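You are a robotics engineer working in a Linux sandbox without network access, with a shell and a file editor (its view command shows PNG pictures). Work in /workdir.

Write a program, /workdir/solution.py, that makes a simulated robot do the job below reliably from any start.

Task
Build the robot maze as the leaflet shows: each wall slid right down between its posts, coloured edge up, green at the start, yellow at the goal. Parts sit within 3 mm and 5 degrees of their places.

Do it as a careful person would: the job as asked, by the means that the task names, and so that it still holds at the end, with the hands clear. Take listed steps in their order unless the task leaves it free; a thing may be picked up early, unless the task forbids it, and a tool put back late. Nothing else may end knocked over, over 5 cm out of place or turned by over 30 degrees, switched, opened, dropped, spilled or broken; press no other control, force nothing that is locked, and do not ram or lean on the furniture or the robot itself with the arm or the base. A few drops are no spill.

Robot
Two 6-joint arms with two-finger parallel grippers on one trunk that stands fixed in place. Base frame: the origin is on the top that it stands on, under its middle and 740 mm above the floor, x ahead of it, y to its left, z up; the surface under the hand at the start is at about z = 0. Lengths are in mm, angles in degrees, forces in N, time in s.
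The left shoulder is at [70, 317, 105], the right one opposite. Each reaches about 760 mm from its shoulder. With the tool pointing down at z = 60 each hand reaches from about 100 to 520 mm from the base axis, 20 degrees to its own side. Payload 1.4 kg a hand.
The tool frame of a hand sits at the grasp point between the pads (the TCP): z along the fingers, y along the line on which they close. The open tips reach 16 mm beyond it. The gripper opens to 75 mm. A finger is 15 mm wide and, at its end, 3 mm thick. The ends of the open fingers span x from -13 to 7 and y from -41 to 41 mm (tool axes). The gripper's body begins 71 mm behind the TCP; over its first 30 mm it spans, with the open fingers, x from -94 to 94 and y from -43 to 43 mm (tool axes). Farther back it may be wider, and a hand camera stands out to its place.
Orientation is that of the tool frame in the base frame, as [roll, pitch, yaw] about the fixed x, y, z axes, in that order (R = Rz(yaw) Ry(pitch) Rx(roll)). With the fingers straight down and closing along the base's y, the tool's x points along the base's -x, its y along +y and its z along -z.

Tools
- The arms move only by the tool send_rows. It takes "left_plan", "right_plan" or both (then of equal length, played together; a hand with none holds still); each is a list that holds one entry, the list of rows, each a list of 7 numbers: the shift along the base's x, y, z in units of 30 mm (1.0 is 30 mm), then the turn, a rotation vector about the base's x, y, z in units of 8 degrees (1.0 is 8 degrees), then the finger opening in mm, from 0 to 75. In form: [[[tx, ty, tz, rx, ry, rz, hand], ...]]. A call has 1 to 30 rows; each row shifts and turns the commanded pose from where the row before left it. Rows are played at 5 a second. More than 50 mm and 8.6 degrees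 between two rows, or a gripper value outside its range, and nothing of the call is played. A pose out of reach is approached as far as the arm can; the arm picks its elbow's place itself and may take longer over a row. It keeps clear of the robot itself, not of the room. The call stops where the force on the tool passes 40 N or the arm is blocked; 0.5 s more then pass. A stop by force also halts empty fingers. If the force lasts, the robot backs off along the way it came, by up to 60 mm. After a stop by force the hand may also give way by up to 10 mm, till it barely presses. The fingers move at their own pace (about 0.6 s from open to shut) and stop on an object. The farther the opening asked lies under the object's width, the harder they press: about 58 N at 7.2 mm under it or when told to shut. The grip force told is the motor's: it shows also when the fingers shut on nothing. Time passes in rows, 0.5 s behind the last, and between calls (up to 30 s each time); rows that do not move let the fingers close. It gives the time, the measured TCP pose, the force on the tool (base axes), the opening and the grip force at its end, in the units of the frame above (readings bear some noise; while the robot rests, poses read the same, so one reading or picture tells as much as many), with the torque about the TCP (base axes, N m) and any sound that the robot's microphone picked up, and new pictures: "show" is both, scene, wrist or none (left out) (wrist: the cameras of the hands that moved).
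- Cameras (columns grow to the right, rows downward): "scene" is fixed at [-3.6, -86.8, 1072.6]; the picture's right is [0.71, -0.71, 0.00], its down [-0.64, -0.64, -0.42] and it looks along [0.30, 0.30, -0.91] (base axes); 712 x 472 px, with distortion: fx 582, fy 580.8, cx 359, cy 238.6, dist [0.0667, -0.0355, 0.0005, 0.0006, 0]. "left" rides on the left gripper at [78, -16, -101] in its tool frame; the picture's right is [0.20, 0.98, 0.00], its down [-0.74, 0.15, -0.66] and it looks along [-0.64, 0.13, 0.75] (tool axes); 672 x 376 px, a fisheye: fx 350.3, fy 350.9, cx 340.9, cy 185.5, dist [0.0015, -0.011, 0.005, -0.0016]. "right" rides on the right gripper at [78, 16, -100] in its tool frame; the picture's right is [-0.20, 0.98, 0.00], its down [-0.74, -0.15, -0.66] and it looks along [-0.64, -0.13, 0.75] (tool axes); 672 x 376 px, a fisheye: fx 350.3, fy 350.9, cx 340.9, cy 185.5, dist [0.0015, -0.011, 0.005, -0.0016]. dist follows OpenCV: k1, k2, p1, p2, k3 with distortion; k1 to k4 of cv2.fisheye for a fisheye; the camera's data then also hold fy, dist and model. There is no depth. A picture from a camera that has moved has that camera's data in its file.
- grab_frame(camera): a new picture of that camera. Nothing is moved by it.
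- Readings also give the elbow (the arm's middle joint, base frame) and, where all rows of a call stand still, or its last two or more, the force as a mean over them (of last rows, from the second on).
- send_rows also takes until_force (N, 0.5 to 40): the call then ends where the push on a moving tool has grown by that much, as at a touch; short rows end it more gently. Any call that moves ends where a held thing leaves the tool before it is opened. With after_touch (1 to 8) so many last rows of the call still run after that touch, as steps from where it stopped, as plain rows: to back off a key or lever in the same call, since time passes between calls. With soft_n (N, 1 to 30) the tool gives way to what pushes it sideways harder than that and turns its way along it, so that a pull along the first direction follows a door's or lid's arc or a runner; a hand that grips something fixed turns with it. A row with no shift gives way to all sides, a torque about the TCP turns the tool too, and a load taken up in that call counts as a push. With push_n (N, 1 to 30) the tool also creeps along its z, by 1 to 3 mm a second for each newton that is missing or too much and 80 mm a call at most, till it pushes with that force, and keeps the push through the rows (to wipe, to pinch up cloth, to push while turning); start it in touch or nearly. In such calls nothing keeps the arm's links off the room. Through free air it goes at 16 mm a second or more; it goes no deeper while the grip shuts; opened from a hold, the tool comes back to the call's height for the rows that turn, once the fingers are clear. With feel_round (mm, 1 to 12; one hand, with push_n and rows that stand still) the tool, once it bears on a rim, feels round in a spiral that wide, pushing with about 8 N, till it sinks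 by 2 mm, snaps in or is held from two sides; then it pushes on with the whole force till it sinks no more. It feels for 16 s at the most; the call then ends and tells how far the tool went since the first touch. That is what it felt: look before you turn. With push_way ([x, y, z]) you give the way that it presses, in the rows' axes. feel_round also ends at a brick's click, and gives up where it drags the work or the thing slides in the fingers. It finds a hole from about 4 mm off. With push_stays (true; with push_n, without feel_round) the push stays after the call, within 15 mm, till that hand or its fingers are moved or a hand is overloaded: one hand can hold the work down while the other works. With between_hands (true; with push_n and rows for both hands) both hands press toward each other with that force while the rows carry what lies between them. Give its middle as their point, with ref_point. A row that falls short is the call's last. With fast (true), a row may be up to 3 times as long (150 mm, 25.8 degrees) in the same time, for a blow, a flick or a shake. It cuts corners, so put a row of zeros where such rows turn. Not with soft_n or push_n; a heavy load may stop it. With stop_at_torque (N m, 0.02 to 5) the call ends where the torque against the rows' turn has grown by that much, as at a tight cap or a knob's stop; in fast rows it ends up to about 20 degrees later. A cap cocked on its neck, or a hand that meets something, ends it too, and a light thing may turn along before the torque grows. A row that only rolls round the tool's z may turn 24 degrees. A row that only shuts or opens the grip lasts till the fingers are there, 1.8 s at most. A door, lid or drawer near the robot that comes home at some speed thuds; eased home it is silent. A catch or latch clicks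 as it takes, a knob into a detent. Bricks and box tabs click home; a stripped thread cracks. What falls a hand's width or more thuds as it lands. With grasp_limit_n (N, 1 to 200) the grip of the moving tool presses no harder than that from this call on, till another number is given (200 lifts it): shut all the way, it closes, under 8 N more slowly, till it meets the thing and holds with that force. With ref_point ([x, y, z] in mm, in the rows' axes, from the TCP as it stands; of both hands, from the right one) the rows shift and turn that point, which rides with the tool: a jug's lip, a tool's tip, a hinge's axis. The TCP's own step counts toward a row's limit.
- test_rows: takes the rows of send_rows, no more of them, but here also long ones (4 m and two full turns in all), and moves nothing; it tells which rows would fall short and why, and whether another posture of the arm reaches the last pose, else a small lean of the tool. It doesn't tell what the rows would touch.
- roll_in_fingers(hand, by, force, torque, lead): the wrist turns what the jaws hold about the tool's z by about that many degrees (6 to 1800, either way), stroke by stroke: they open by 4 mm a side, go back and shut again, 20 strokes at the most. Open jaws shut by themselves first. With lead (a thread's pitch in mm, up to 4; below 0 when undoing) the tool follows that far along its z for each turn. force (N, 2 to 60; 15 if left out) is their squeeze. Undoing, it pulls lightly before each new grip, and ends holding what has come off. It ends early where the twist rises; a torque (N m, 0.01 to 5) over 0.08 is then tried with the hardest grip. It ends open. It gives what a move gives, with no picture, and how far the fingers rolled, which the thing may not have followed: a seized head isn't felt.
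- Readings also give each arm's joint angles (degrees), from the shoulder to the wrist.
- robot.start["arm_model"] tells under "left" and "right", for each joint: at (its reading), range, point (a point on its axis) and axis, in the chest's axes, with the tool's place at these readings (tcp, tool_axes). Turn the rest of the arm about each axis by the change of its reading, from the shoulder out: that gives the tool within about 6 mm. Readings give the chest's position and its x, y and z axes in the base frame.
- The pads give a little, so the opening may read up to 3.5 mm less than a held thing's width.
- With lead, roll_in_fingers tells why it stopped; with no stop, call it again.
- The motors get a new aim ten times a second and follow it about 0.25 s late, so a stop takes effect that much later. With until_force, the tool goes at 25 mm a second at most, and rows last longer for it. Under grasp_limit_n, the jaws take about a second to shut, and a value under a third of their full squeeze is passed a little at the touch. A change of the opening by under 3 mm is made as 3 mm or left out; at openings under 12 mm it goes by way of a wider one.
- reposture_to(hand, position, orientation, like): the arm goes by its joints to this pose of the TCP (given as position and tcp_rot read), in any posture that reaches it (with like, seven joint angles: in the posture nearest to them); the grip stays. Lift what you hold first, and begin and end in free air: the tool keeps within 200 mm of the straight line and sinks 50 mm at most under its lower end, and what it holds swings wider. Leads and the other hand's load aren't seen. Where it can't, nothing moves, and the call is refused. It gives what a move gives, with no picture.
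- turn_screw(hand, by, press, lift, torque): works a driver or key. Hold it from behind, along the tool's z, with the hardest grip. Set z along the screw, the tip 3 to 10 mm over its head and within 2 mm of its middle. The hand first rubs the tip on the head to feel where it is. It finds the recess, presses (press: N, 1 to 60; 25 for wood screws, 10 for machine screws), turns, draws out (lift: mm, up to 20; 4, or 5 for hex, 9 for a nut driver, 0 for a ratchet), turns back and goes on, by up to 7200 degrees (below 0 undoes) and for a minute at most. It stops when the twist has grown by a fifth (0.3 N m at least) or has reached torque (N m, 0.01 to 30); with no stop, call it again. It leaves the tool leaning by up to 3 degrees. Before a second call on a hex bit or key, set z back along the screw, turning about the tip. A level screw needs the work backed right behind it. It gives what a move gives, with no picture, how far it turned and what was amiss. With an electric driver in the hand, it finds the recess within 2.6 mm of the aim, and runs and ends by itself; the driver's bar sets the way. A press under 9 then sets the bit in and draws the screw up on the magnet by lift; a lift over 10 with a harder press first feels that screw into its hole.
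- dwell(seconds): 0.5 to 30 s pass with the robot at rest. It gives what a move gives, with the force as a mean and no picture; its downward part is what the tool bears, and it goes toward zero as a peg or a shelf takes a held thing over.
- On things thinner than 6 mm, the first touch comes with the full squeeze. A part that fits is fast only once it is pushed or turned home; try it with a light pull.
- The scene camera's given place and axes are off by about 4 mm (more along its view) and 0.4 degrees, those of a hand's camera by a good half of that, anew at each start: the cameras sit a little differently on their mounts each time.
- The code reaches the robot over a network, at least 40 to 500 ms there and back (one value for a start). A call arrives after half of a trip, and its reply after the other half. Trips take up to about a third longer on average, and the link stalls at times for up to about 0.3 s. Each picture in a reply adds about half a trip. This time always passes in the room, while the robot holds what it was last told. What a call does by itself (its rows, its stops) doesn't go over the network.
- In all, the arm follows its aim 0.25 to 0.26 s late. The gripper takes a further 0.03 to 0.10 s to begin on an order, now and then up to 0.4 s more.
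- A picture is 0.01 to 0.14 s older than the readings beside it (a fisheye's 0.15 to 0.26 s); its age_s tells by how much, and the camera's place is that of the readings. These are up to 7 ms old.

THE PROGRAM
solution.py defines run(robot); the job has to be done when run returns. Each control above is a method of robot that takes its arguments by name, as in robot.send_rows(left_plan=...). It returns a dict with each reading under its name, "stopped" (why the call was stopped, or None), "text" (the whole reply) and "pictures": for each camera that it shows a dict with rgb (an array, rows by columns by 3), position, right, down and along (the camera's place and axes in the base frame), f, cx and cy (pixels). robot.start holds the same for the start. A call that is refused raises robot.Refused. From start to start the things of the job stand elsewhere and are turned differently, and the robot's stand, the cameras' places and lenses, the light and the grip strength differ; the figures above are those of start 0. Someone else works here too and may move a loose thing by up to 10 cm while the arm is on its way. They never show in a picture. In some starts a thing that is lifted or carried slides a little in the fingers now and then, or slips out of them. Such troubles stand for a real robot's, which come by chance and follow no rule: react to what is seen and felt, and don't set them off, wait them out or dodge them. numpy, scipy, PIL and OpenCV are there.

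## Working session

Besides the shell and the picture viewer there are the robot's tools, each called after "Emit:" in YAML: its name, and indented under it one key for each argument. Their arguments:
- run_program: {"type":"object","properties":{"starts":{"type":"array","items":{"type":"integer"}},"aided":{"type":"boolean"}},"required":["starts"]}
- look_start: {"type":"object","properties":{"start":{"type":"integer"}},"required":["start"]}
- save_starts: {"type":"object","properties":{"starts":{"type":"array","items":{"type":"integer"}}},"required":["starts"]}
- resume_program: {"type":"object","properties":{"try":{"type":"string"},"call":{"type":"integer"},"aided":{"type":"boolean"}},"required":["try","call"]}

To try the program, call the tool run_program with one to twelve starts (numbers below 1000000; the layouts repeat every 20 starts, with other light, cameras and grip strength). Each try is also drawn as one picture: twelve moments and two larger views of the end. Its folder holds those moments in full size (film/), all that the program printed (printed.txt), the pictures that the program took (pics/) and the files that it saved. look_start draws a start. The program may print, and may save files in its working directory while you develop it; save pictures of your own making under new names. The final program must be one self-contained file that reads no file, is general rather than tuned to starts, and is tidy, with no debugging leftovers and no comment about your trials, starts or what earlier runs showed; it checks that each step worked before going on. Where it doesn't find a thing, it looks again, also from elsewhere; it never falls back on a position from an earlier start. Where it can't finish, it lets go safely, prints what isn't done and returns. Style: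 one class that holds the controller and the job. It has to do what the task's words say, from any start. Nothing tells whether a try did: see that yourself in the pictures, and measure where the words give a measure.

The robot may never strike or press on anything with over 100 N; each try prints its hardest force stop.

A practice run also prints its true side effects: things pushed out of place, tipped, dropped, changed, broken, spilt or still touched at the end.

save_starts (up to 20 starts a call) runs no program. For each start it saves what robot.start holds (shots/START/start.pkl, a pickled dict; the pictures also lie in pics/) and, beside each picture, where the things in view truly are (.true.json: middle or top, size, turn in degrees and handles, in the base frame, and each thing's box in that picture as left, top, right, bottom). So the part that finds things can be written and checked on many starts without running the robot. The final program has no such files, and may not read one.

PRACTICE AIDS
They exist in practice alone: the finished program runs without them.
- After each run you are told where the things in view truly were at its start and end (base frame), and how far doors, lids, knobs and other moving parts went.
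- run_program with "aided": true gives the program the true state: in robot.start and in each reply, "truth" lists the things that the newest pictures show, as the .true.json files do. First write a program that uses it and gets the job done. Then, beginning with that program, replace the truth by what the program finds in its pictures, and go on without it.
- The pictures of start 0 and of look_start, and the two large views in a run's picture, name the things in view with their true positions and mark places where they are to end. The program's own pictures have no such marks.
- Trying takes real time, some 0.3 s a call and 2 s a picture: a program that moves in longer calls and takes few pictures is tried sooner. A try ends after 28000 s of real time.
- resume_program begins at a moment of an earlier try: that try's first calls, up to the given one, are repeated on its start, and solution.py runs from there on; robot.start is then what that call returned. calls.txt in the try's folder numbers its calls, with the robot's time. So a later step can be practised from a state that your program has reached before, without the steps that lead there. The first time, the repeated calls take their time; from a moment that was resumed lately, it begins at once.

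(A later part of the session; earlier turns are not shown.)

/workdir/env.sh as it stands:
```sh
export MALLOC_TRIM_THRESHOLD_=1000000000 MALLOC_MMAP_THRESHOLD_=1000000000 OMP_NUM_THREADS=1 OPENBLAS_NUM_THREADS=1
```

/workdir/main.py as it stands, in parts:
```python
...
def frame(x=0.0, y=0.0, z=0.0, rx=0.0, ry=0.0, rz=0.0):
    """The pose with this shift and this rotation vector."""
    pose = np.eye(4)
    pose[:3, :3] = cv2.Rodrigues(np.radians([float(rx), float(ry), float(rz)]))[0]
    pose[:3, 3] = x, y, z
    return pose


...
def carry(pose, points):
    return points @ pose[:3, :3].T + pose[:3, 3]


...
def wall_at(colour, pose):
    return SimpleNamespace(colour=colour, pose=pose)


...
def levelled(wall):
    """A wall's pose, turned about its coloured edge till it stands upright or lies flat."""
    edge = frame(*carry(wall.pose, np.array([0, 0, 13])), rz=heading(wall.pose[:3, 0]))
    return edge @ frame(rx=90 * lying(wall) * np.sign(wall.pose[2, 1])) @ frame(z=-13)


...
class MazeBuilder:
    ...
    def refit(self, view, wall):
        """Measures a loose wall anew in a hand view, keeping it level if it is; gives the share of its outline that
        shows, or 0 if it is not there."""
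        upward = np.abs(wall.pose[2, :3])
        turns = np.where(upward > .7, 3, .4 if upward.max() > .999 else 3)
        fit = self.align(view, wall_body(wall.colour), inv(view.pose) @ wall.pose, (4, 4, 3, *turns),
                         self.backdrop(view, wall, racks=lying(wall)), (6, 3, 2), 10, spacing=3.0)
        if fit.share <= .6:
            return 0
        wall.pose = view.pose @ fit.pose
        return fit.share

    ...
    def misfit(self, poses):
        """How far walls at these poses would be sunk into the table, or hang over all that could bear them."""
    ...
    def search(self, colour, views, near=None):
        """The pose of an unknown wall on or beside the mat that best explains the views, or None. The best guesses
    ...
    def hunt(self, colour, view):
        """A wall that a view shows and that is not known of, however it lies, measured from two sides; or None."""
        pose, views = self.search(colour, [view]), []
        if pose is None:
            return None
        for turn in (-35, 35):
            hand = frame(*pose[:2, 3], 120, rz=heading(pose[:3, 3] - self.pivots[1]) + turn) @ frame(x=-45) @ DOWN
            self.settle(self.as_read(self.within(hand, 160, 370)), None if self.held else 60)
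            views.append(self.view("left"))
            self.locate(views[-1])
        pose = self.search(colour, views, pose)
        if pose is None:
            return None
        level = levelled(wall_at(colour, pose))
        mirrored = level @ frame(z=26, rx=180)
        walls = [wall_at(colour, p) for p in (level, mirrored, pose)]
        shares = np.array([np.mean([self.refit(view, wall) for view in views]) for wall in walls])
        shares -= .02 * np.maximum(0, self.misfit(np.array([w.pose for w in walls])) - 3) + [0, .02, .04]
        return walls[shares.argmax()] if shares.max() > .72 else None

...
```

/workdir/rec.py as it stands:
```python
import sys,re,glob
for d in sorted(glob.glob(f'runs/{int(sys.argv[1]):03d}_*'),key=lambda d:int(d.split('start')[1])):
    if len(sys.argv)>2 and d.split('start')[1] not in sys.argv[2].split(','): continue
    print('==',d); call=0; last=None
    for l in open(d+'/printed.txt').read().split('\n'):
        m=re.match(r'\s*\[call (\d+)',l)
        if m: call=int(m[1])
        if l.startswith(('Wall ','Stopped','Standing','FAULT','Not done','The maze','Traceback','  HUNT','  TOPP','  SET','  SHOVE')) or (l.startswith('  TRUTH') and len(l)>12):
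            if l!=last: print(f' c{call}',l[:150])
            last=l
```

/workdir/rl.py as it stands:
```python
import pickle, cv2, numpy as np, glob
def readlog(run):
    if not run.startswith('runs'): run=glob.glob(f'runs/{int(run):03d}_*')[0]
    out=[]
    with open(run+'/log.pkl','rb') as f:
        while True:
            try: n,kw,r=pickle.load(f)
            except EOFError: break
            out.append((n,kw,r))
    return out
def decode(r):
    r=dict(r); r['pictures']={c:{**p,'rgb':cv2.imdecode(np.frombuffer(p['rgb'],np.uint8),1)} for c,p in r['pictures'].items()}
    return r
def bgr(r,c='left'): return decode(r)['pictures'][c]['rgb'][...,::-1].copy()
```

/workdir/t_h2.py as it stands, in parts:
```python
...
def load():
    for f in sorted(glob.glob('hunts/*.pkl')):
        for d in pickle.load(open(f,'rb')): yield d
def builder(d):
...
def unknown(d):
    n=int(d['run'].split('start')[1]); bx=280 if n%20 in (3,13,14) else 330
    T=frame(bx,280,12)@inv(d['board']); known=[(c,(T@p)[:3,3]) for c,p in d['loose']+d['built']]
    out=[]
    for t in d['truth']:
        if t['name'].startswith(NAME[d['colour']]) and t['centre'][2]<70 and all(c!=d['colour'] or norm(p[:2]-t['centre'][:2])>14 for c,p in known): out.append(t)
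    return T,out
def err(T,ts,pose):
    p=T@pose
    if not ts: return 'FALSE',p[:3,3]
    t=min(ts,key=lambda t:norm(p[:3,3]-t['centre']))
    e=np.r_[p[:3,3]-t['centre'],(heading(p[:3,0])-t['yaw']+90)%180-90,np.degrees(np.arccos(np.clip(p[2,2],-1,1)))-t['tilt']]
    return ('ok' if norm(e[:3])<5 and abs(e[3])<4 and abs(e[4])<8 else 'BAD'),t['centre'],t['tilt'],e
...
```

```bash
cd /workdir; source env.sh; python rec.py 31 23,26,29 | cut -c1-170
```

```text
== runs/031_start23
 c24 FAULT drop from row 8 of 19
 c25 Wall 2: the wall has left the fingers.
 c29   TRUTH [('r', [401.0, 190.0, 12.0], -77.0, 104)]
 c31   HUNT red scene red [392.4 186.4  12.6] yaw 101 tilt 90 pitch 0
 c153   TRUTH [('r', [401.0, 190.0, 12.0], -77.0, 104)]
 c161 Wall 10: no red wall was found that can be taken.
 c163   TRUTH [('r', [401.0, 190.0, 12.0], -77.0, 104)]
 c165   HUNT red scene red [392.5 186.4  12.3] yaw 101 tilt 90 pitch 0
 c168   TRUTH [('r', [401.0, 190.0, 12.0], -77.0, 104)]
 c176 Wall 10: no red wall was found that can be taken.
 c179 Not done: the red wall at (-90, -90) of step 6.
== runs/031_start26
 c13 Wall 1: the wall did not enter its grooves.
 c136 FAULT drop from row 10 of 19
 c137 Wall 9: the wall has left the fingers.
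 c141   TRUTH [('r', [204.0, 278.0, 6.0], -88.0, 90)]
 c143   HUNT red scene red [184.5 279.3   3.3] yaw -88 tilt 90 pitch -0
 c150 Wall 9: stopped in row 1 (left hand): the force on the tool passed its limit at 48 N (the readings are from after the stop); the commanded pose is now
 c154   TRUTH [('r', [205.0, 278.0, 6.0], -88.0, 90)]
 c156   HUNT red scene red [211.  279.4   7.3] yaw -88 tilt 90 pitch -0
 c176   TRUTH [('r', [205.0, 278.0, 6.0], -88.0, 90)]
 c184 Wall 10: no red wall was found that can be taken.
 c186   TRUTH [('r', [205.0, 278.0, 6.0], -88.0, 90)]
 c188   HUNT red scene red [210.9 279.4   7.4] yaw -88 tilt 90 pitch -0
 c191   TRUTH [('r', [205.0, 278.0, 6.0], -88.0, 90)]
 c199 Wall 10: no red wall was found that can be taken.
 c202 Not done: the red wall at (-90, -90) of step 6.
== runs/031_start29
 c83 FAULT drop from row 7 of 24
 c84 Wall 6: the wall has left the fingers.
 c88   TRUTH [('r', [307.0, 458.0, 13.0], 180.0, 116)]
 c90   HUNT red scene red [301.8 462.4  17.1] yaw 0 tilt 111 pitch -1
 c95 Wall 6: the fingers did not get down beside the wall.
 c103   TRUTH [('r', [307.0, 458.0, 13.0], 180.0, 116)]
 c105   HUNT red scene red [301.8 462.5  16.8] yaw -0 tilt 112 pitch -1
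 c109 Wall 6: the fingers did not get down beside the wall.
 c117   TRUTH [('r', [307.0, 458.0, 13.0], 180.0, 116)]
 c119   HUNT red scene red [301.7 462.6  16.9] yaw -0 tilt 111 pitch -1
 c154 FAULT drop from row 14 of 24
 c155 Wall 8: the wall has left the fingers.
 c159   TRUTH [('r', [307.0, 458.0, 13.0], 180.0, 116)]
 c161   HUNT red scene red [301.8 462.2  17.3] yaw -1 tilt 111 pitch 0
 c163   HUNT red scene red [299.3 143.9  29.1] yaw -10 tilt 1 pitch -0
 c197 Wall 10: the fingers did not get down beside the wall.
 c205   TRUTH [('r', [307.0, 458.0, 13.0], 180.0, 116)]
 c207   HUNT red scene red [301.8 462.3  17.2] yaw -0 tilt 111 pitch 0
 c212 Wall 10: the fingers did not get down beside the wall.
 c220   TRUTH [('r', [307.0, 458.0, 13.0], 180.0, 116)]
 c222   HUNT red scene red [301.9 462.4  16.9] yaw -0 tilt 111 pitch -0
 c227 Wall 10: the fingers did not get down beside the wall.
 c235   TRUTH [('r', [307.0, 458.0, 13.0], 180.0, 116)]
 c237   HUNT red scene red [301.9 462.5  17. ] yaw 180 tilt 112 pitch 0
 c241   TRUTH [('r', [307.0, 458.0, 13.0], 180.0, 116)]
 c249 Wall 10: no red wall was found that can be taken.
 c251   TRUTH [('r', [307.0, 458.0, 13.0], 180.0, 116)]
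 c253   HUNT red scene red [301.8 462.5  16.9] yaw -0 tilt 112 pitch -1
 c257   TRUTH [('r', [307.0, 458.0, 13.0], 180.0, 116)]
 c265 Wall 10: no red wall was found that can be taken.
 c268 Not done: the red wall at (-90, -90) of step 6.
```

```bash
cd /workdir; awk '/FAULT drop from row 10/{f=1} f' runs/031_start26/printed.txt | head -70 | cut -c1-170; ls runs/031_start26/pics | sed -n '120,160p'
```

```text
FAULT drop from row 10 of 19
   [call 137 send_rows t=333.3]
Wall 9: the wall has left the fingers.
   [call 140 send_rows t=342.1]
   [call 141 grab_frame t=None]
  board [336.3 282.1  12.   -0.    0.    0.1] [np.float64(0.99), np.float64(0.99)]
  TRUTH [('r', [204.0, 278.0, 6.0], -88.0, 90)]
  search red ['scene'] red [206.  271.8  34.1] yaw -87 tilt 70 pitch -3
   [call 142 send_rows t=350.6]
   [call 143 send_rows t=355.8]
  search red ['left', 'left'] red [209.4 279.9   9. ] yaw -88 tilt 81 pitch 1
  refit red [210.5 279.9   8. ] yaw -88 tilt 90 pitch -0 0.92 134
  refit red [209.9 278.6   7.9] yaw -88 tilt 90 pitch -0 0.95 146
  refit red [184.6 278.2   6.9] yaw -88 tilt 90 pitch -0 0.98 110
  refit red [184.5 279.3   3.3] yaw -88 tilt 90 pitch -0 0.96 108
  refit red [210.4 280.2   8.2] yaw -88 tilt 88 pitch -1 0.92 135
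  refit red [210.  278.8   7. ] yaw -88 tilt 88 pitch -1 0.91 145
  HUNT red scene red [184.5 279.3   3.3] yaw -88 tilt 90 pitch -0
  walls [('r', 429, 56, 90)]
   [call 144 send_rows t=366.4]
  in place left None 0.02
  edge_grip red [184.5 279.3   3.3] yaw -88 tilt 90 pitch -0 0
  edge_grip red [184.5 279.3   3.3] yaw -88 tilt 90 pitch -0 0
   [call 145 send_rows t=371.5]
   [call 146 send_rows t=374.2]
  refit red [185.1 277.    3.9] yaw -88 tilt 90 pitch -0 0.95 142
   [call 150 send_rows t=379.4]
Wall 9: stopped in row 1 (left hand): the force on the tool passed its limit at 48 N (the readings are from after the stop); the commanded pose is now the measured one.
   [call 153 send_rows t=389.6]
   [call 154 grab_frame t=None]
  board [336.2 282.1  12.   -0.   -0.    0.1] [np.float64(0.98), np.float64(0.98)]
  TRUTH [('r', [205.0, 278.0, 6.0], -88.0, 90)]
  search red ['scene'] red [206.3 271.4  37.4] yaw -87 tilt 70 pitch -9
   [call 155 send_rows t=398.1]
   [call 156 send_rows t=403.3]
  search red ['left', 'left'] red [210.3 279.7   8.5] yaw -88 tilt 82 pitch -1
  refit red [211.5 280.2   6.7] yaw -88 tilt 90 pitch -0 0.94 133
  refit red [211.  279.4   7.3] yaw -88 tilt 90 pitch -0 1.0 149
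  refit red [185.5 278.6   6.1] yaw -88 tilt 90 pitch -0 0.97 113
  refit red [185.6 280.    2.9] yaw -88 tilt 90 pitch -0 0.95 106
  refit red [211.3 280.4   7. ] yaw -88 tilt 87 pitch -1 0.92 130
  refit red [211.1 279.5   6.4] yaw -88 tilt 88 pitch -2 0.98 144
  HUNT red scene red [211.  279.4   7.3] yaw -88 tilt 90 pitch -0
  walls [('r', 429, 56, 90)]
   [call 157 send_rows t=413.5]
  in place left None 0.02
  edge_grip red [211.  279.4   7.3] yaw -88 tilt 90 pitch -0 None
   [call 158 send_rows t=419.0]
  pick red [430.1  53.2  19.4   0.1  -0.   90.2] moved 2.8 room 100
   [call 159 send_rows t=421.7]
  refit red [428.6  55.4  22.6] yaw -90 tilt 0 pitch -0 0.91 138
   [call 160 send_rows t=424.8]
  refit red [428.6  55.8  22.9] yaw -90 tilt 0 pitch -0 0.9 146
  grasped 7.2 [-0.1 -0.  -2.7  0.4  0.2 -0.1] [5.7, -3.5, 2.9]
   [call 164 send_rows t=430.6]
  held [-0.63  1.79 12.46 -0.04 -0.68  0.15] 0.91 97 True
  grip 7.2 53.8
   [call 165 send_rows t=435.5]
  held [-0.63  1.91 12.13  0.28 -0.85 -0.04] 0.82 132 True
  gauge [ 3.2  -1.71 46.17  0.7  -0.68 -0.06] [-0.3, -0.2, 1.8]
   [call 166 send_rows t=438.2]
  held [-0.58  1.86 12.14  0.3  -0.7  -0.03] 0.84 136 True
  gauge [-0.4   1.26 37.24  0.45  0.41  0.04] [0.7, 1.0, 1.1]
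   [call 167 send_rows t=441.2]
  held [-0.61  1.84 12.06  0.38 -0.84 -0.04] 0.84 134 True
  gauge [-0.65 -1.39 36.59  0.44 -0.44  0.05] [-0.4, 1.0, 1.6]
   [call 168 send_rows t=444.4]
  held [-0.59  1.84 12.07  0.39 -0.78 -0.02] 0.84 137 True
  gauge [ 0.22  0.93 38.64  0.43  0.24 -0.11] [0.4, 0.5, 1.4]
   [call 169 send_rows t=446.7]
121_left.png
124_left.json
124_left.png
127_left.json
127_left.png
128_left.json
128_left.png
129_left.json
129_left.png
134_left.json
134_left.png
135_left.json
135_left.png
136_left.json
136_left.png
138_left.json
138_left.png
139_left.json
139_left.png
141_left.json
141_left.png
144_left.json
144_left.png
145_left.json
145_left.png
147_left.json
147_left.png
148_left.json
148_left.png
152_left.json
152_left.png
153_left.json
153_left.png
155_left.json
155_left.png
156_left.json
156_left.png
158_left.json
158_left.png
161_left.json
161_left.png
```

```bash
cd /workdir; source env.sh; python rec.py 31 20,21,22,24,25,27,28,30,31 | grep -v TRUTH | cut -c1-130
```

```text
== runs/031_start20
 c7   HUNT red left red [242.9 518.3  21.2] yaw -90 tilt 0 pitch 0
 c9   HUNT yellow left yellow [289.2 517.3  22.8] yaw 90 tilt 0 pitch -0
 c78 FAULT drop from row 13 of 23
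 c79 Wall 5: the wall has left the fingers.
 c85   HUNT red scene red [298.  392.6  12.4] yaw -17 tilt 130 pitch 0
 c87   HUNT green scene green [302.4 404.1  12.9] yaw 162 tilt 0 pitch -0
 c90 Wall 5: the fingers did not get down beside the wall.
 c100   HUNT red scene red [296.7 390.   14. ] yaw -17 tilt 133 pitch -0
 c102   HUNT green scene green [302.  404.8   9.6] yaw 163 tilt 0 pitch 0
 c106 Wall 5: the fingers did not get down beside the wall.
 c116   HUNT red scene red [296.4 391.5  11. ] yaw -18 tilt 134 pitch -0
 c118   HUNT green scene green [301.  403.1  11.2] yaw 163 tilt 0 pitch 0
 c121 Wall 5: the fingers did not get down beside the wall.
 c131   HUNT red scene red [295.2 388.8  14.4] yaw -17 tilt 136 pitch -1
 c133   HUNT green scene green [300.3 403.2  10.5] yaw -18 tilt 0 pitch -0
 c136 Wall 5: the wall is no longer where it was.
 c142   HUNT red scene red [294.9 387.5  16.2] yaw -18 tilt 135 pitch 0
 c144   HUNT green scene green [297.2 394.9  16.9] yaw 162 tilt 90 pitch 0
 c147   TOPPLED 2.9
 c165   SET DOWN [ 287.  235.   26. -124. -130.   -1.]
 c216 FAULT drop from row 9 of 23
 c217 Wall 8: the wall has left the fingers.
 c223   HUNT red scene red [255.4 131.5  14.2] yaw 180 tilt 65 pitch 0
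 c223   HUNT red scene None
 c239   SET DOWN [287. 224.  28. 124. 130.   2.]
 c242   TOPPLED 2.6
 c259   SET DOWN [287. 234.  28. 124. 130.   1.]
 c292   HUNT red left red [242.1 517.3  23.2] yaw 91 tilt 0 pitch -0
 c315 The maze is built.
== runs/031_start21
 c9 FAULT drop from row 26 of 30
 c11 Wall 1: the wall has left the fingers.
 c17   HUNT yellow scene yellow [360.9 228.4  16.4] yaw 69 tilt 90 pitch -0
 c34   SET DOWN [282. 206.  26. 127. 125.  -3.]
 c37   TOPPLED 2.7
 c55   SET DOWN [283. 230.  26. 127. 125.  -3.]
 c162 FAULT drop from row 11 of 24
 c163 Wall 7: the wall has left the fingers.
 c169   HUNT red scene red [383.2 175.4  27.9] yaw 148 tilt 0 pitch -0
 c237 The maze is built.
== runs/031_start22
 c9 FAULT drop from row 21 of 30
 c11 Wall 1: the wall has left the fingers.
 c17   HUNT yellow scene yellow [401.1 277.5  27.5] yaw -22 tilt 0 pitch -0
 c55 FAULT drop from row 5 of 17
 c56 Wall 3: the wall has left the fingers.
 c62   HUNT red scene red [403.3 451.8  26.4] yaw 90 tilt 4 pitch -4
 c190 The maze is built.
== runs/031_start24
 c7   HUNT red left red [238.3 511.3  23.2] yaw -90 tilt 0 pitch 0
 c9   HUNT yellow left yellow [284.9 511.   23. ] yaw 90 tilt 0 pitch 0
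 c105 FAULT drop from row 8 of 24
 c106 Wall 7: the wall has left the fingers.
 c112   HUNT red scene red [382.7 124.5  16.3] yaw -45 tilt 94 pitch -4
 c125   SET DOWN [282. 229.  25. 124. 128.  -2.]
 c127   TOPPLED 2.7
 c145   SET DOWN [282. 229.  26. 124. 128.  -2.]
 c194 FAULT drop from row 9 of 16
 c195 Wall 10: the wall has left the fingers.
 c201   HUNT red scene red [197.2 139.8   6.5] yaw -102 tilt 90 pitch 0
 c216   SET DOWN [282. 216.  26. 124. 128.  -2.]
 c220   TOPPLED 2.7
 c236   SET DOWN [282. 229.  26. 124. 128.  -2.]
 c256 The maze is built.
== runs/031_start25
 c41 FAULT drop from row 1 of 16
 c42 Wall 3: the wall has left the fingers.
 c48   HUNT red scene red [410.  504.2  18.4] yaw -84 tilt 90 pitch 0
 c52   TOPPLED 2.7
 c70   SET DOWN [286. 232.  25. 127. 126.  -1.]
 c136 FAULT drop from row 6 of 24
 c137 Wall 7: the wall has left the fingers.
 c143   HUNT red scene red [363.7  81.7  17.1] yaw -89 tilt 102 pitch -0
 c159   SET DOWN [286. 253.  25. 127. 126.  -1.]
 c162   TOPPLED 2.7
 c180   SET DOWN [285. 231.  25. 127. 126.  -1.]
 c241 The maze is built.
== runs/031_start27
 c9 FAULT drop from row 4 of 30
 c11 Wall 1: the wall has left the fingers.
 c17   HUNT yellow scene yellow [254.4 499.5  21.2] yaw -98 tilt 90 pitch -0
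 c32 Wall 1: stopped in row 9 (left hand): the held thing left the tool; the commanded pose is now the measured one.
 c38   HUNT red scene None
 c40   HUNT yellow scene yellow [247.5 468.2  15.7] yaw 90 tilt 108 pitch 0
 c58   SET DOWN [ 288.  272.   28. -129. -124.   -2.]
 c61   TOPPLED 2.7
 c79   SET DOWN [ 289.  236.   28. -129. -124.   -2.]
 c229 FAULT drop from row 14 of 19
 c230 Wall 10: the wall has left the fingers.
 c236   HUNT red scene red [230.5 181.7  25.8] yaw 90 tilt 0 pitch 0
 c242 The maze is built.
== runs/031_start28
 c45 FAULT drop from row 1 of 16
 c46 Wall 3: the wall has left the fingers.
 c52   HUNT red scene None
 c170 FAULT drop from row 2 of 16
 c171 Wall 10: the wall has left the fingers.
 c177   HUNT red scene red [249.8  64.5  23.8] yaw 90 tilt 0 pitch -0
 c198 The maze is built.
== runs/031_start30
 c60 FAULT drop from row 12 of 24
 c61 Wall 4: the wall has left the fingers.
 c67   HUNT red scene red [372.2 434.2  16. ] yaw -157 tilt 82 pitch 3
 c81   SET DOWN [ 289.  245.   26. -132. -122.    1.]
 c83   TOPPLED 2.7
 c99   SET DOWN [ 289.  233.   27. -132. -122.    1.]
 c147 FAULT drop from row 20 of 24
 c148 Wall 7: the wall has left the fingers.
 c154   HUNT red scene red [365.9 233.3  26. ] yaw 0 tilt 0 pitch 0
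 c204 The maze is built.
== runs/031_start31
 c7   HUNT red left red [243.2 503.6  23.2] yaw -90 tilt 0 pitch 0
 c9   HUNT yellow left yellow [289.9 503.9  22.1] yaw 90 tilt 0 pitch -0
 c33 FAULT drop from row 13 of 30
 c35 Wall 2: the wall has left the fingers.
 c41   HUNT red scene red [433.9 357.7  16.6] yaw 17 tilt 90 pitch 0
 c41   HUNT red scene None
 c55   SET DOWN [ 287.  247.   28. -128. -125.    1.]
 c57   TOPPLED 3.0
 c73   SET DOWN [ 287.  238.   28. -128. -125.    1.]
 c182 FAULT drop from row 6 of 18
 c183 Wall 9: the wall has left the fingers.
 c189   HUNT red scene red [247.2 208.5  18.5] yaw 7 tilt 90 pitch -0
 c202   SET DOWN [ 288.  214.   28. -128. -125.    0.]
 c205   TOPPLED 2.7
 c221   SET DOWN [ 288.  238.   28. -128. -125.    0.]
 c258 The maze is built.
```

```bash
cd /workdir; cat dumphunts.py; ls -la hunts | head -40; df -h /workdir | tail -1
```

```text
import sys,pickle,io,contextlib,os,copy
from rl import *
import numpy as np, cv2
class End(BaseException): pass
class Replay:
    class Refused(Exception): pass
    def __init__(s,run):
        s.L=[l for l in readlog(run) if l[0]!='test_rows']; s.i=0; s.start=decode(s.L[0][2]); s.truth=[]
    def __getattr__(s,name):
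        if name.startswith('_'): raise AttributeError(name)
        def call(**kw):
            s.i+=1
            if s.i>=len(s.L) or s.L[s.i][0]!=name: raise End()
            r=decode(s.L[s.i][2])
            if r.get('truth'): s.truth=r['truth']
            return r
        return call
def pack(v):
    p=dict(v.picture); p['rgb']=cv2.imencode('.png',p['rgb'])[1].tobytes()
    return dict(camera=v.camera,picture=p,pose=v.pose.copy(),gripper=tuple(v.gripper))
for run in sys.argv[1:]:
    out='hunts/'+os.path.basename(run)+'.pkl'
    if os.path.exists(out): continue
    ns={}; exec(open(run+'/solution.py').read(),ns); B=ns['MazeBuilder']; H=[]
    hunt,search=B.hunt,B.search
    r=Replay(run)
    def h(s,colour,view):
        d=dict(run=run,call=r.i,colour=colour,board=s.board.copy(),loose=[(w.colour,w.pose.copy()) for w in s.loose],built=[(w.colour,w.pose.copy()) for w in s.built.values()],
               held=s.held and (s.held.colour,s.held.pose.copy()),mount=s.mount,views=[pack(view)],truth=[t for t in r.truth if 'wall' in t['name']])
        H.append(d); w=hunt(s,colour,view); d['result']=w and w.pose.copy(); d['truth2']=[t for t in r.truth if 'wall' in t['name']]; return w
    def se(s,colour,views,near=None):
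        if near is not None: H[-1]['views']+=[pack(v) for v in views]
        return search(s,colour,views,near)
    B.hunt,B.search=h,se
    with contextlib.redirect_stdout(io.StringIO()):
        try: B(r).run()
        except End: pass
    pickle.dump(H,open(out,'wb')); print(run,r.i,len(r.L),len(H),flush=True)
total 165260
drwxr-xr-x 2 agent agent     4096 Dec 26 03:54 .
drwxr-xr-x 8 agent agent     4096 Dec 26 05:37 ..
-rw-r--r-- 1 agent agent  2475637 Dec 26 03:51 018_start10.pkl
-rw-r--r-- 1 agent agent  2352190 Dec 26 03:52 018_start11.pkl
-rw-r--r-- 1 agent agent  2302351 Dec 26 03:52 018_start12.pkl
-rw-r--r-- 1 agent agent  3795574 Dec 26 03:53 018_start13.pkl
-rw-r--r-- 1 agent agent  2453029 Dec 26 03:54 018_start14.pkl
-rw-r--r-- 1 agent agent  2686878 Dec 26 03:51 018_start15.pkl
-rw-r--r-- 1 agent agent  2395524 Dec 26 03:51 018_start2.pkl
-rw-r--r-- 1 agent agent  2704402 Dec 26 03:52 018_start4.pkl
-rw-r--r-- 1 agent agent  2377958 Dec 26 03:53 018_start8.pkl
-rw-r--r-- 1 agent agent  5525447 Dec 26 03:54 018_start9.pkl
-rw-r--r-- 1 agent agent  2657165 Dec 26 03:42 019_start1.pkl
-rw-r--r-- 1 agent agent  2541989 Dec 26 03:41 019_start16.pkl
-rw-r--r-- 1 agent agent 15683485 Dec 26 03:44 019_start17.pkl
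-rw-r--r-- 1 agent agent  2429294 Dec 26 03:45 019_start18.pkl
-rw-r--r-- 1 agent agent  1747274 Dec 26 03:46 019_start19.pkl
-rw-r--r-- 1 agent agent  8977489 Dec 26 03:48 019_start20.pkl
-rw-r--r-- 1 agent agent  6698414 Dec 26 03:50 019_start21.pkl
-rw-r--r-- 1 agent agent  4428421 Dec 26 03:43 019_start3.pkl
-rw-r--r-- 1 agent agent  9618161 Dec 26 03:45 019_start5.pkl
-rw-r--r-- 1 agent agent  5812607 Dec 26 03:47 019_start6.pkl
-rw-r--r-- 1 agent agent  2479940 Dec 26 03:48 019_start7.pkl
-rw-r--r-- 1 agent agent  9704011 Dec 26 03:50 019_start9.pkl
-rw-r--r-- 1 agent agent 12747260 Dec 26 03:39 022_start1.pkl
-rw-r--r-- 1 agent agent 11420925 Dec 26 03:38 022_start13.pkl
-rw-r--r-- 1 agent agent 11682708 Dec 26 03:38 022_start14.pkl
-rw-r--r-- 1 agent agent  7644809 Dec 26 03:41 022_start16.pkl
-rw-r--r-- 1 agent agent 12210620 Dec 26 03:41 022_start4.pkl
-rw-r--r-- 1 agent agent 11601204 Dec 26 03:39 022_start7.pkl
/dev/vda        252G   18G   64G  22% /
```

```bash
cd /workdir; source env.sh; (timeout 560 python dumphunts.py runs/031_start{20,21,22,23,24,25} > tmp/d0.txt 2>&1 & timeout 560 python dumphunts.py runs/031_start{26,27,28,29,30,31} > tmp/d1.txt 2>&1; wait); cat tmp/d0.txt tmp/d1.txt
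```

```text
runs/031_start20 315 316 15
runs/031_start21 237 238 2
runs/031_start22 190 191 2
runs/031_start23 179 180 2
runs/031_start24 256 257 4
runs/031_start25 241 242 2
runs/031_start26 202 203 3
runs/031_start27 242 243 4
runs/031_start28 198 199 2
runs/031_start29 268 269 9
runs/031_start30 204 205 2
runs/031_start31 258 259 5
```

```bash
cd /workdir; source env.sh; cat > t_hyp.py <<'E'
import sys
sys.argv=[sys.argv[0],sys.argv[1],'main']
from t_h2 import *
out=[];last=None
for k,d in enumerate(load()):
    if len(d['views'])<3 or k%2!=int(sys.argv[1]): continue
    T,ts=unknown(d)
    s,views=builder(d)
    near=frame(*np.mean([carry(v.pose@inv(s.mount),np.array([-45,0,100])) for v in views[1:]],0))
    if d['run'][5:8]=='031':
        near=s.search(d['colour'],views[:1])
        if near is None: continue
    else:
        cs=[carry(inv(T),np.array(t['centre'])) for t in ts]; cs=[c for c in cs if norm(c[:2]-near[:2,3])<75]
        if cs: near=frame(*(min(cs,key=lambda c:norm(c[:2]-near[:2,3]))+[10,-8,5]))
    pose=s.search(d['colour'],views[1:],near)
    if pose is None: continue
    level=levelled(wall_at(d['colour'],pose)); H=[]
    fits=[]; al=s.align
    s.align=lambda *a,**kw:(fits.append(al(*a,**kw)),fits[-1])[1]
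    for p in (level,level@frame(z=26,rx=180),pose):
        w=wall_at(d['colour'],p); fits.clear()
        sh=[s.refit(v,w) for v in views[1:]]
        H.append(dict(sh=sh,count=[f.count for f in fits],col=[int((f.seen[:,2]>9).sum()) for f in fits],misfit=float(s.misfit(w.pose[None])[0]),err=err(T,ts,w.pose)))
    out.append(dict(k=k,run=d['run'][5:],call=d['call'],H=H,ts=[(t['centre'],t['tilt']) for t in ts]))
    pickle.dump(out,open(f'tmp/hyp{sys.argv[1]}.pkl','wb'))
E
(python t_hyp.py 0 > tmp/d0.txt 2>&1 & python t_hyp.py 1 > tmp/d1.txt 2>&1; wait); cat tmp/d0.txt tmp/d1.txt
```

```text
(no output)
```

```bash
cd /workdir; source env.sh; cat > t_hyp2.py <<'E'
import pickle,numpy as np,sys
np.set_printoptions(suppress=True,precision=1,linewidth=200)
D=sorted(pickle.load(open('tmp/hyp0.pkl','rb'))+pickle.load(open('tmp/hyp1.pkl','rb')),key=lambda d:d['k'])
def cls(h):
    e=h['err']
    if e[0]=='FALSE': return 'X'
    d=np.linalg.norm(e[3][:3])
    return 'X' if d>9 or abs(e[3][4])>30 else 'o' if e[0]=='ok' else 'm'
if __name__=='__main__':
  for d in D:
    H=d['H']; sc=np.array([np.mean(h['sh'])-.02*max(0,h['misfit']-3) for h in H])-[0,.02,.04]
    b=sc.argmax(); got=cls(H[b]) if sc.max()>.72 else '-'
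    good=[cls(h) for h in H]
    mincol=min(H[b]['col'])
    if got in 'X-' and (got=='X' or 'o' in good or 'm' in good) or b==1 or mincol<20 and got!='-':
        print(d['k'],d['run'],d['call'],got,b,d['ts'][:2])
        for h,s in zip(H,sc): print('     ',cls(h),round(s,2),np.round(h['sh'],2).tolist(),h['count'],h['col'],round(h['misfit'],1))
  print(len(D))
E
python t_hyp2.py
```

```text
21 018_start9 68 X 0 [([420.0, 370.0, 28.0], 0)]
      X 0.95 [0.94, 0.96] [29, 47] [29, 47] 0.0
      X 0.36 [0.76, 0.0] [31, 46] [31, 46] 0.0
      X 0.92 [0.97, 0.96] [28, 48] [28, 48] 0.0
36 019_start17 219 m 0 [([451.0, 360.0, 11.0], 109)]
      m 0.82 [0.9, 0.75] [26, 24] [0, 0] 0.0
      X -0.02 [0, 0] [0, 0] [0, 0] 0.0
      X 0.73 [0.85, 0.7] [17, 23] [0, 6] 0.0
57 019_start21 193 X 2 [([484.0, 223.0, 6.0], 85)]
      X 0.62 [0.6, 0.63] [87, 114] [85, 113] 0.0
      X -0.02 [0, 0] [23, 41] [23, 41] 0.5
      X 0.81 [0.89, 0.82] [112, 102] [109, 102] 0.0
67 019_start5 162 o 0 [([290.0, 337.0, 28.0], 0)]
      o 0.98 [0.96, 1.0] [52, 13] [33, 11] 0.0
      X -0.09 [0, 0] [15, 4] [13, 2] 6.5
      o 0.92 [1.0, 0.92] [53, 12] [33, 10] 0.0
68 019_start5 168 o 0 [([290.0, 348.0, 16.0], 90)]
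      o 1.0 [1.0, 1.0] [36, 50] [12, 24] 0.0
      X -0.02 [0, 0] [9, 24] [9, 22] 0.0
      o 0.96 [1.0, 1.0] [39, 49] [13, 26] 0.0
69 019_start5 183 o 0 [([291.0, 350.0, 16.0], 90)]
      o 0.97 [0.97, 0.97] [37, 60] [10, 29] 0.0
      X -0.02 [0, 0] [13, 22] [8, 21] 0.0
      o 0.93 [0.97, 0.98] [36, 39] [13, 31] 0.0
110 022_start13 273 o 1 [([104.0, 53.0, 4.0], 90), ([313.0, -37.0, 4.0], 90)]
      X 0.84 [0.67, 1.0] [74, 95] [74, 95] 1.6
      o 0.98 [0.99, 1.0] [114, 109] [107, 97] 0.0
      X 0.46 [0.0, 1.0] [5, 95] [5, 95] 1.1
114 022_start14 56 X 1 [([309.0, -50.0, 4.0], 90)]
      X 0.31 [0.0, 0.63] [34, 49] [34, 49] 0.4
      X 0.77 [0.95, 0.64] [54, 52] [54, 52] 0.4
      X -0.04 [0, 0] [0, 48] [0, 48] 0.0
116 022_start14 110 o 1 [([105.0, 60.0, 4.0], 90), ([309.0, -50.0, 4.0], 90)]
      X 0.44 [0.0, 0.91] [19, 103] [13, 96] 3.6
      o 0.97 [0.99, 0.99] [135, 115] [115, 105] 0.0
      X 0.42 [0.0, 0.95] [19, 107] [16, 99] 3.6
121 022_start14 258 o 1 [([105.0, 60.0, 4.0], 90), ([309.0, -50.0, 4.0], 90)]
      X 0.46 [0.0, 0.96] [18, 106] [14, 100] 4.1
      o 0.97 [0.99, 0.99] [136, 116] [116, 105] 0.0
      X 0.42 [0.0, 1.0] [36, 104] [34, 95] 4.9
122 022_start14 302 - 1 [([309.0, -50.0, 4.0], 90)]
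      X 0.0 [0, 0] [54, 0] [54, 0] 0.0
      X 0.07 [0.79, 0.86] [81, 79] [81, 79] 39.5
      X -0.04 [0, 0] [54, 0] [54, 0] 0.0
154 031_start20 83 X 2 [([238.0, 506.0, 23.0], 0)]
      X 0.0 [0, 0] [0, 0] [0, 0] 0.0
      X -0.02 [0, 0] [0, 0] [0, 0] 0.0
      X 0.76 [0.67, 0.93] [35, 40] [0, 0] 0.9
156 031_start20 98 X 2 [([238.0, 506.0, 23.0], 0)]
      X 0.0 [0, 0] [0, 0] [0, 0] 0.0
      X -0.02 [0, 0] [0, 0] [0, 0] 0.0
      X 0.78 [0.7, 0.93] [35, 42] [0, 0] 0.6
158 031_start20 114 X 2 [([238.0, 506.0, 23.0], 0)]
      X 0.0 [0, 0] [0, 0] [0, 0] 0.0
      X -0.02 [0, 0] [0, 0] [0, 0] 0.0
      X 0.75 [0.69, 0.91] [37, 42] [0, 0] 3.4
160 031_start20 129 X 2 [([238.0, 506.0, 23.0], 0)]
      X 0.0 [0, 0] [0, 0] [0, 0] 0.0
      X -0.02 [0, 0] [0, 0] [0, 0] 0.0
      X 0.78 [0.69, 0.96] [35, 43] [0, 0] 0.3
162 031_start20 140 X 2 [([238.0, 506.0, 23.0], 0)]
      X 0.0 [0, 0] [0, 0] [0, 0] 0.0
      X -0.02 [0, 0] [0, 0] [0, 0] 0.0
      X 0.76 [0.67, 0.93] [34, 43] [0, 0] 1.1
179 031_start26 141 X 1 [([204.0, 278.0, 6.0], 90)]
      o 0.94 [0.92, 0.95] [134, 146] [111, 114] 0.0
      X 0.95 [0.98, 0.96] [110, 108] [110, 108] 0.7
      o 0.88 [0.92, 0.91] [135, 145] [114, 115] 0.0
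184 031_start27 38 X 2 [([258.0, 477.0, 16.0], 109)]
      m 0.72 [0.71, 0.73] [121, 115] [112, 93] 0.0
      X 0.33 [0.0, 0.7] [74, 95] [73, 95] 0.0
      X 0.73 [0.82, 0.73] [116, 111] [109, 94] 0.0
165
```

```bash
cd /workdir; source env.sh; cp main.py main_v7b.py; python - <<'E'
s=open('main.py').read()
old='''        shows, or 0 if it is not there."""
        upward'''
new='''        shows, or 0 if it or its coloured edge is not there."""
        upward'''
assert old in s; s=s.replace(old,new)
old='''        if fit.share <= .6:
            return 0
'''
new='''        if fit.share <= .6 or np.sum(fit.seen[:, 2] > 9) < 6:
            return 0
'''
assert old in s; s=s.replace(old,new)
old='+ [0, .02, .04]'; assert old in s; s=s.replace(old,'+ [0, .07, .04]')
open('main.py','w').write(s)
E
grep -h "^  refit" runs/031_*/printed.txt runs/021_*/printed.txt | awk '{print $NF}' | sort -n | head -40 | tr '\n' ' '
```

```text
0 0 0 0 0 0 0 0 0 0 0 0 0 0 0 0 0 0 0 0 4 4 5 5 5 6 9 11 22 23 24 26 30 31 33 34 35 36 37 37 
```

```bash
cd /workdir; cat main.py devtail.py faults1.py > solution.py; source env.sh; python -c "import ast;ast.parse(open('solution.py').read())"
```

```text
(no output)
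```

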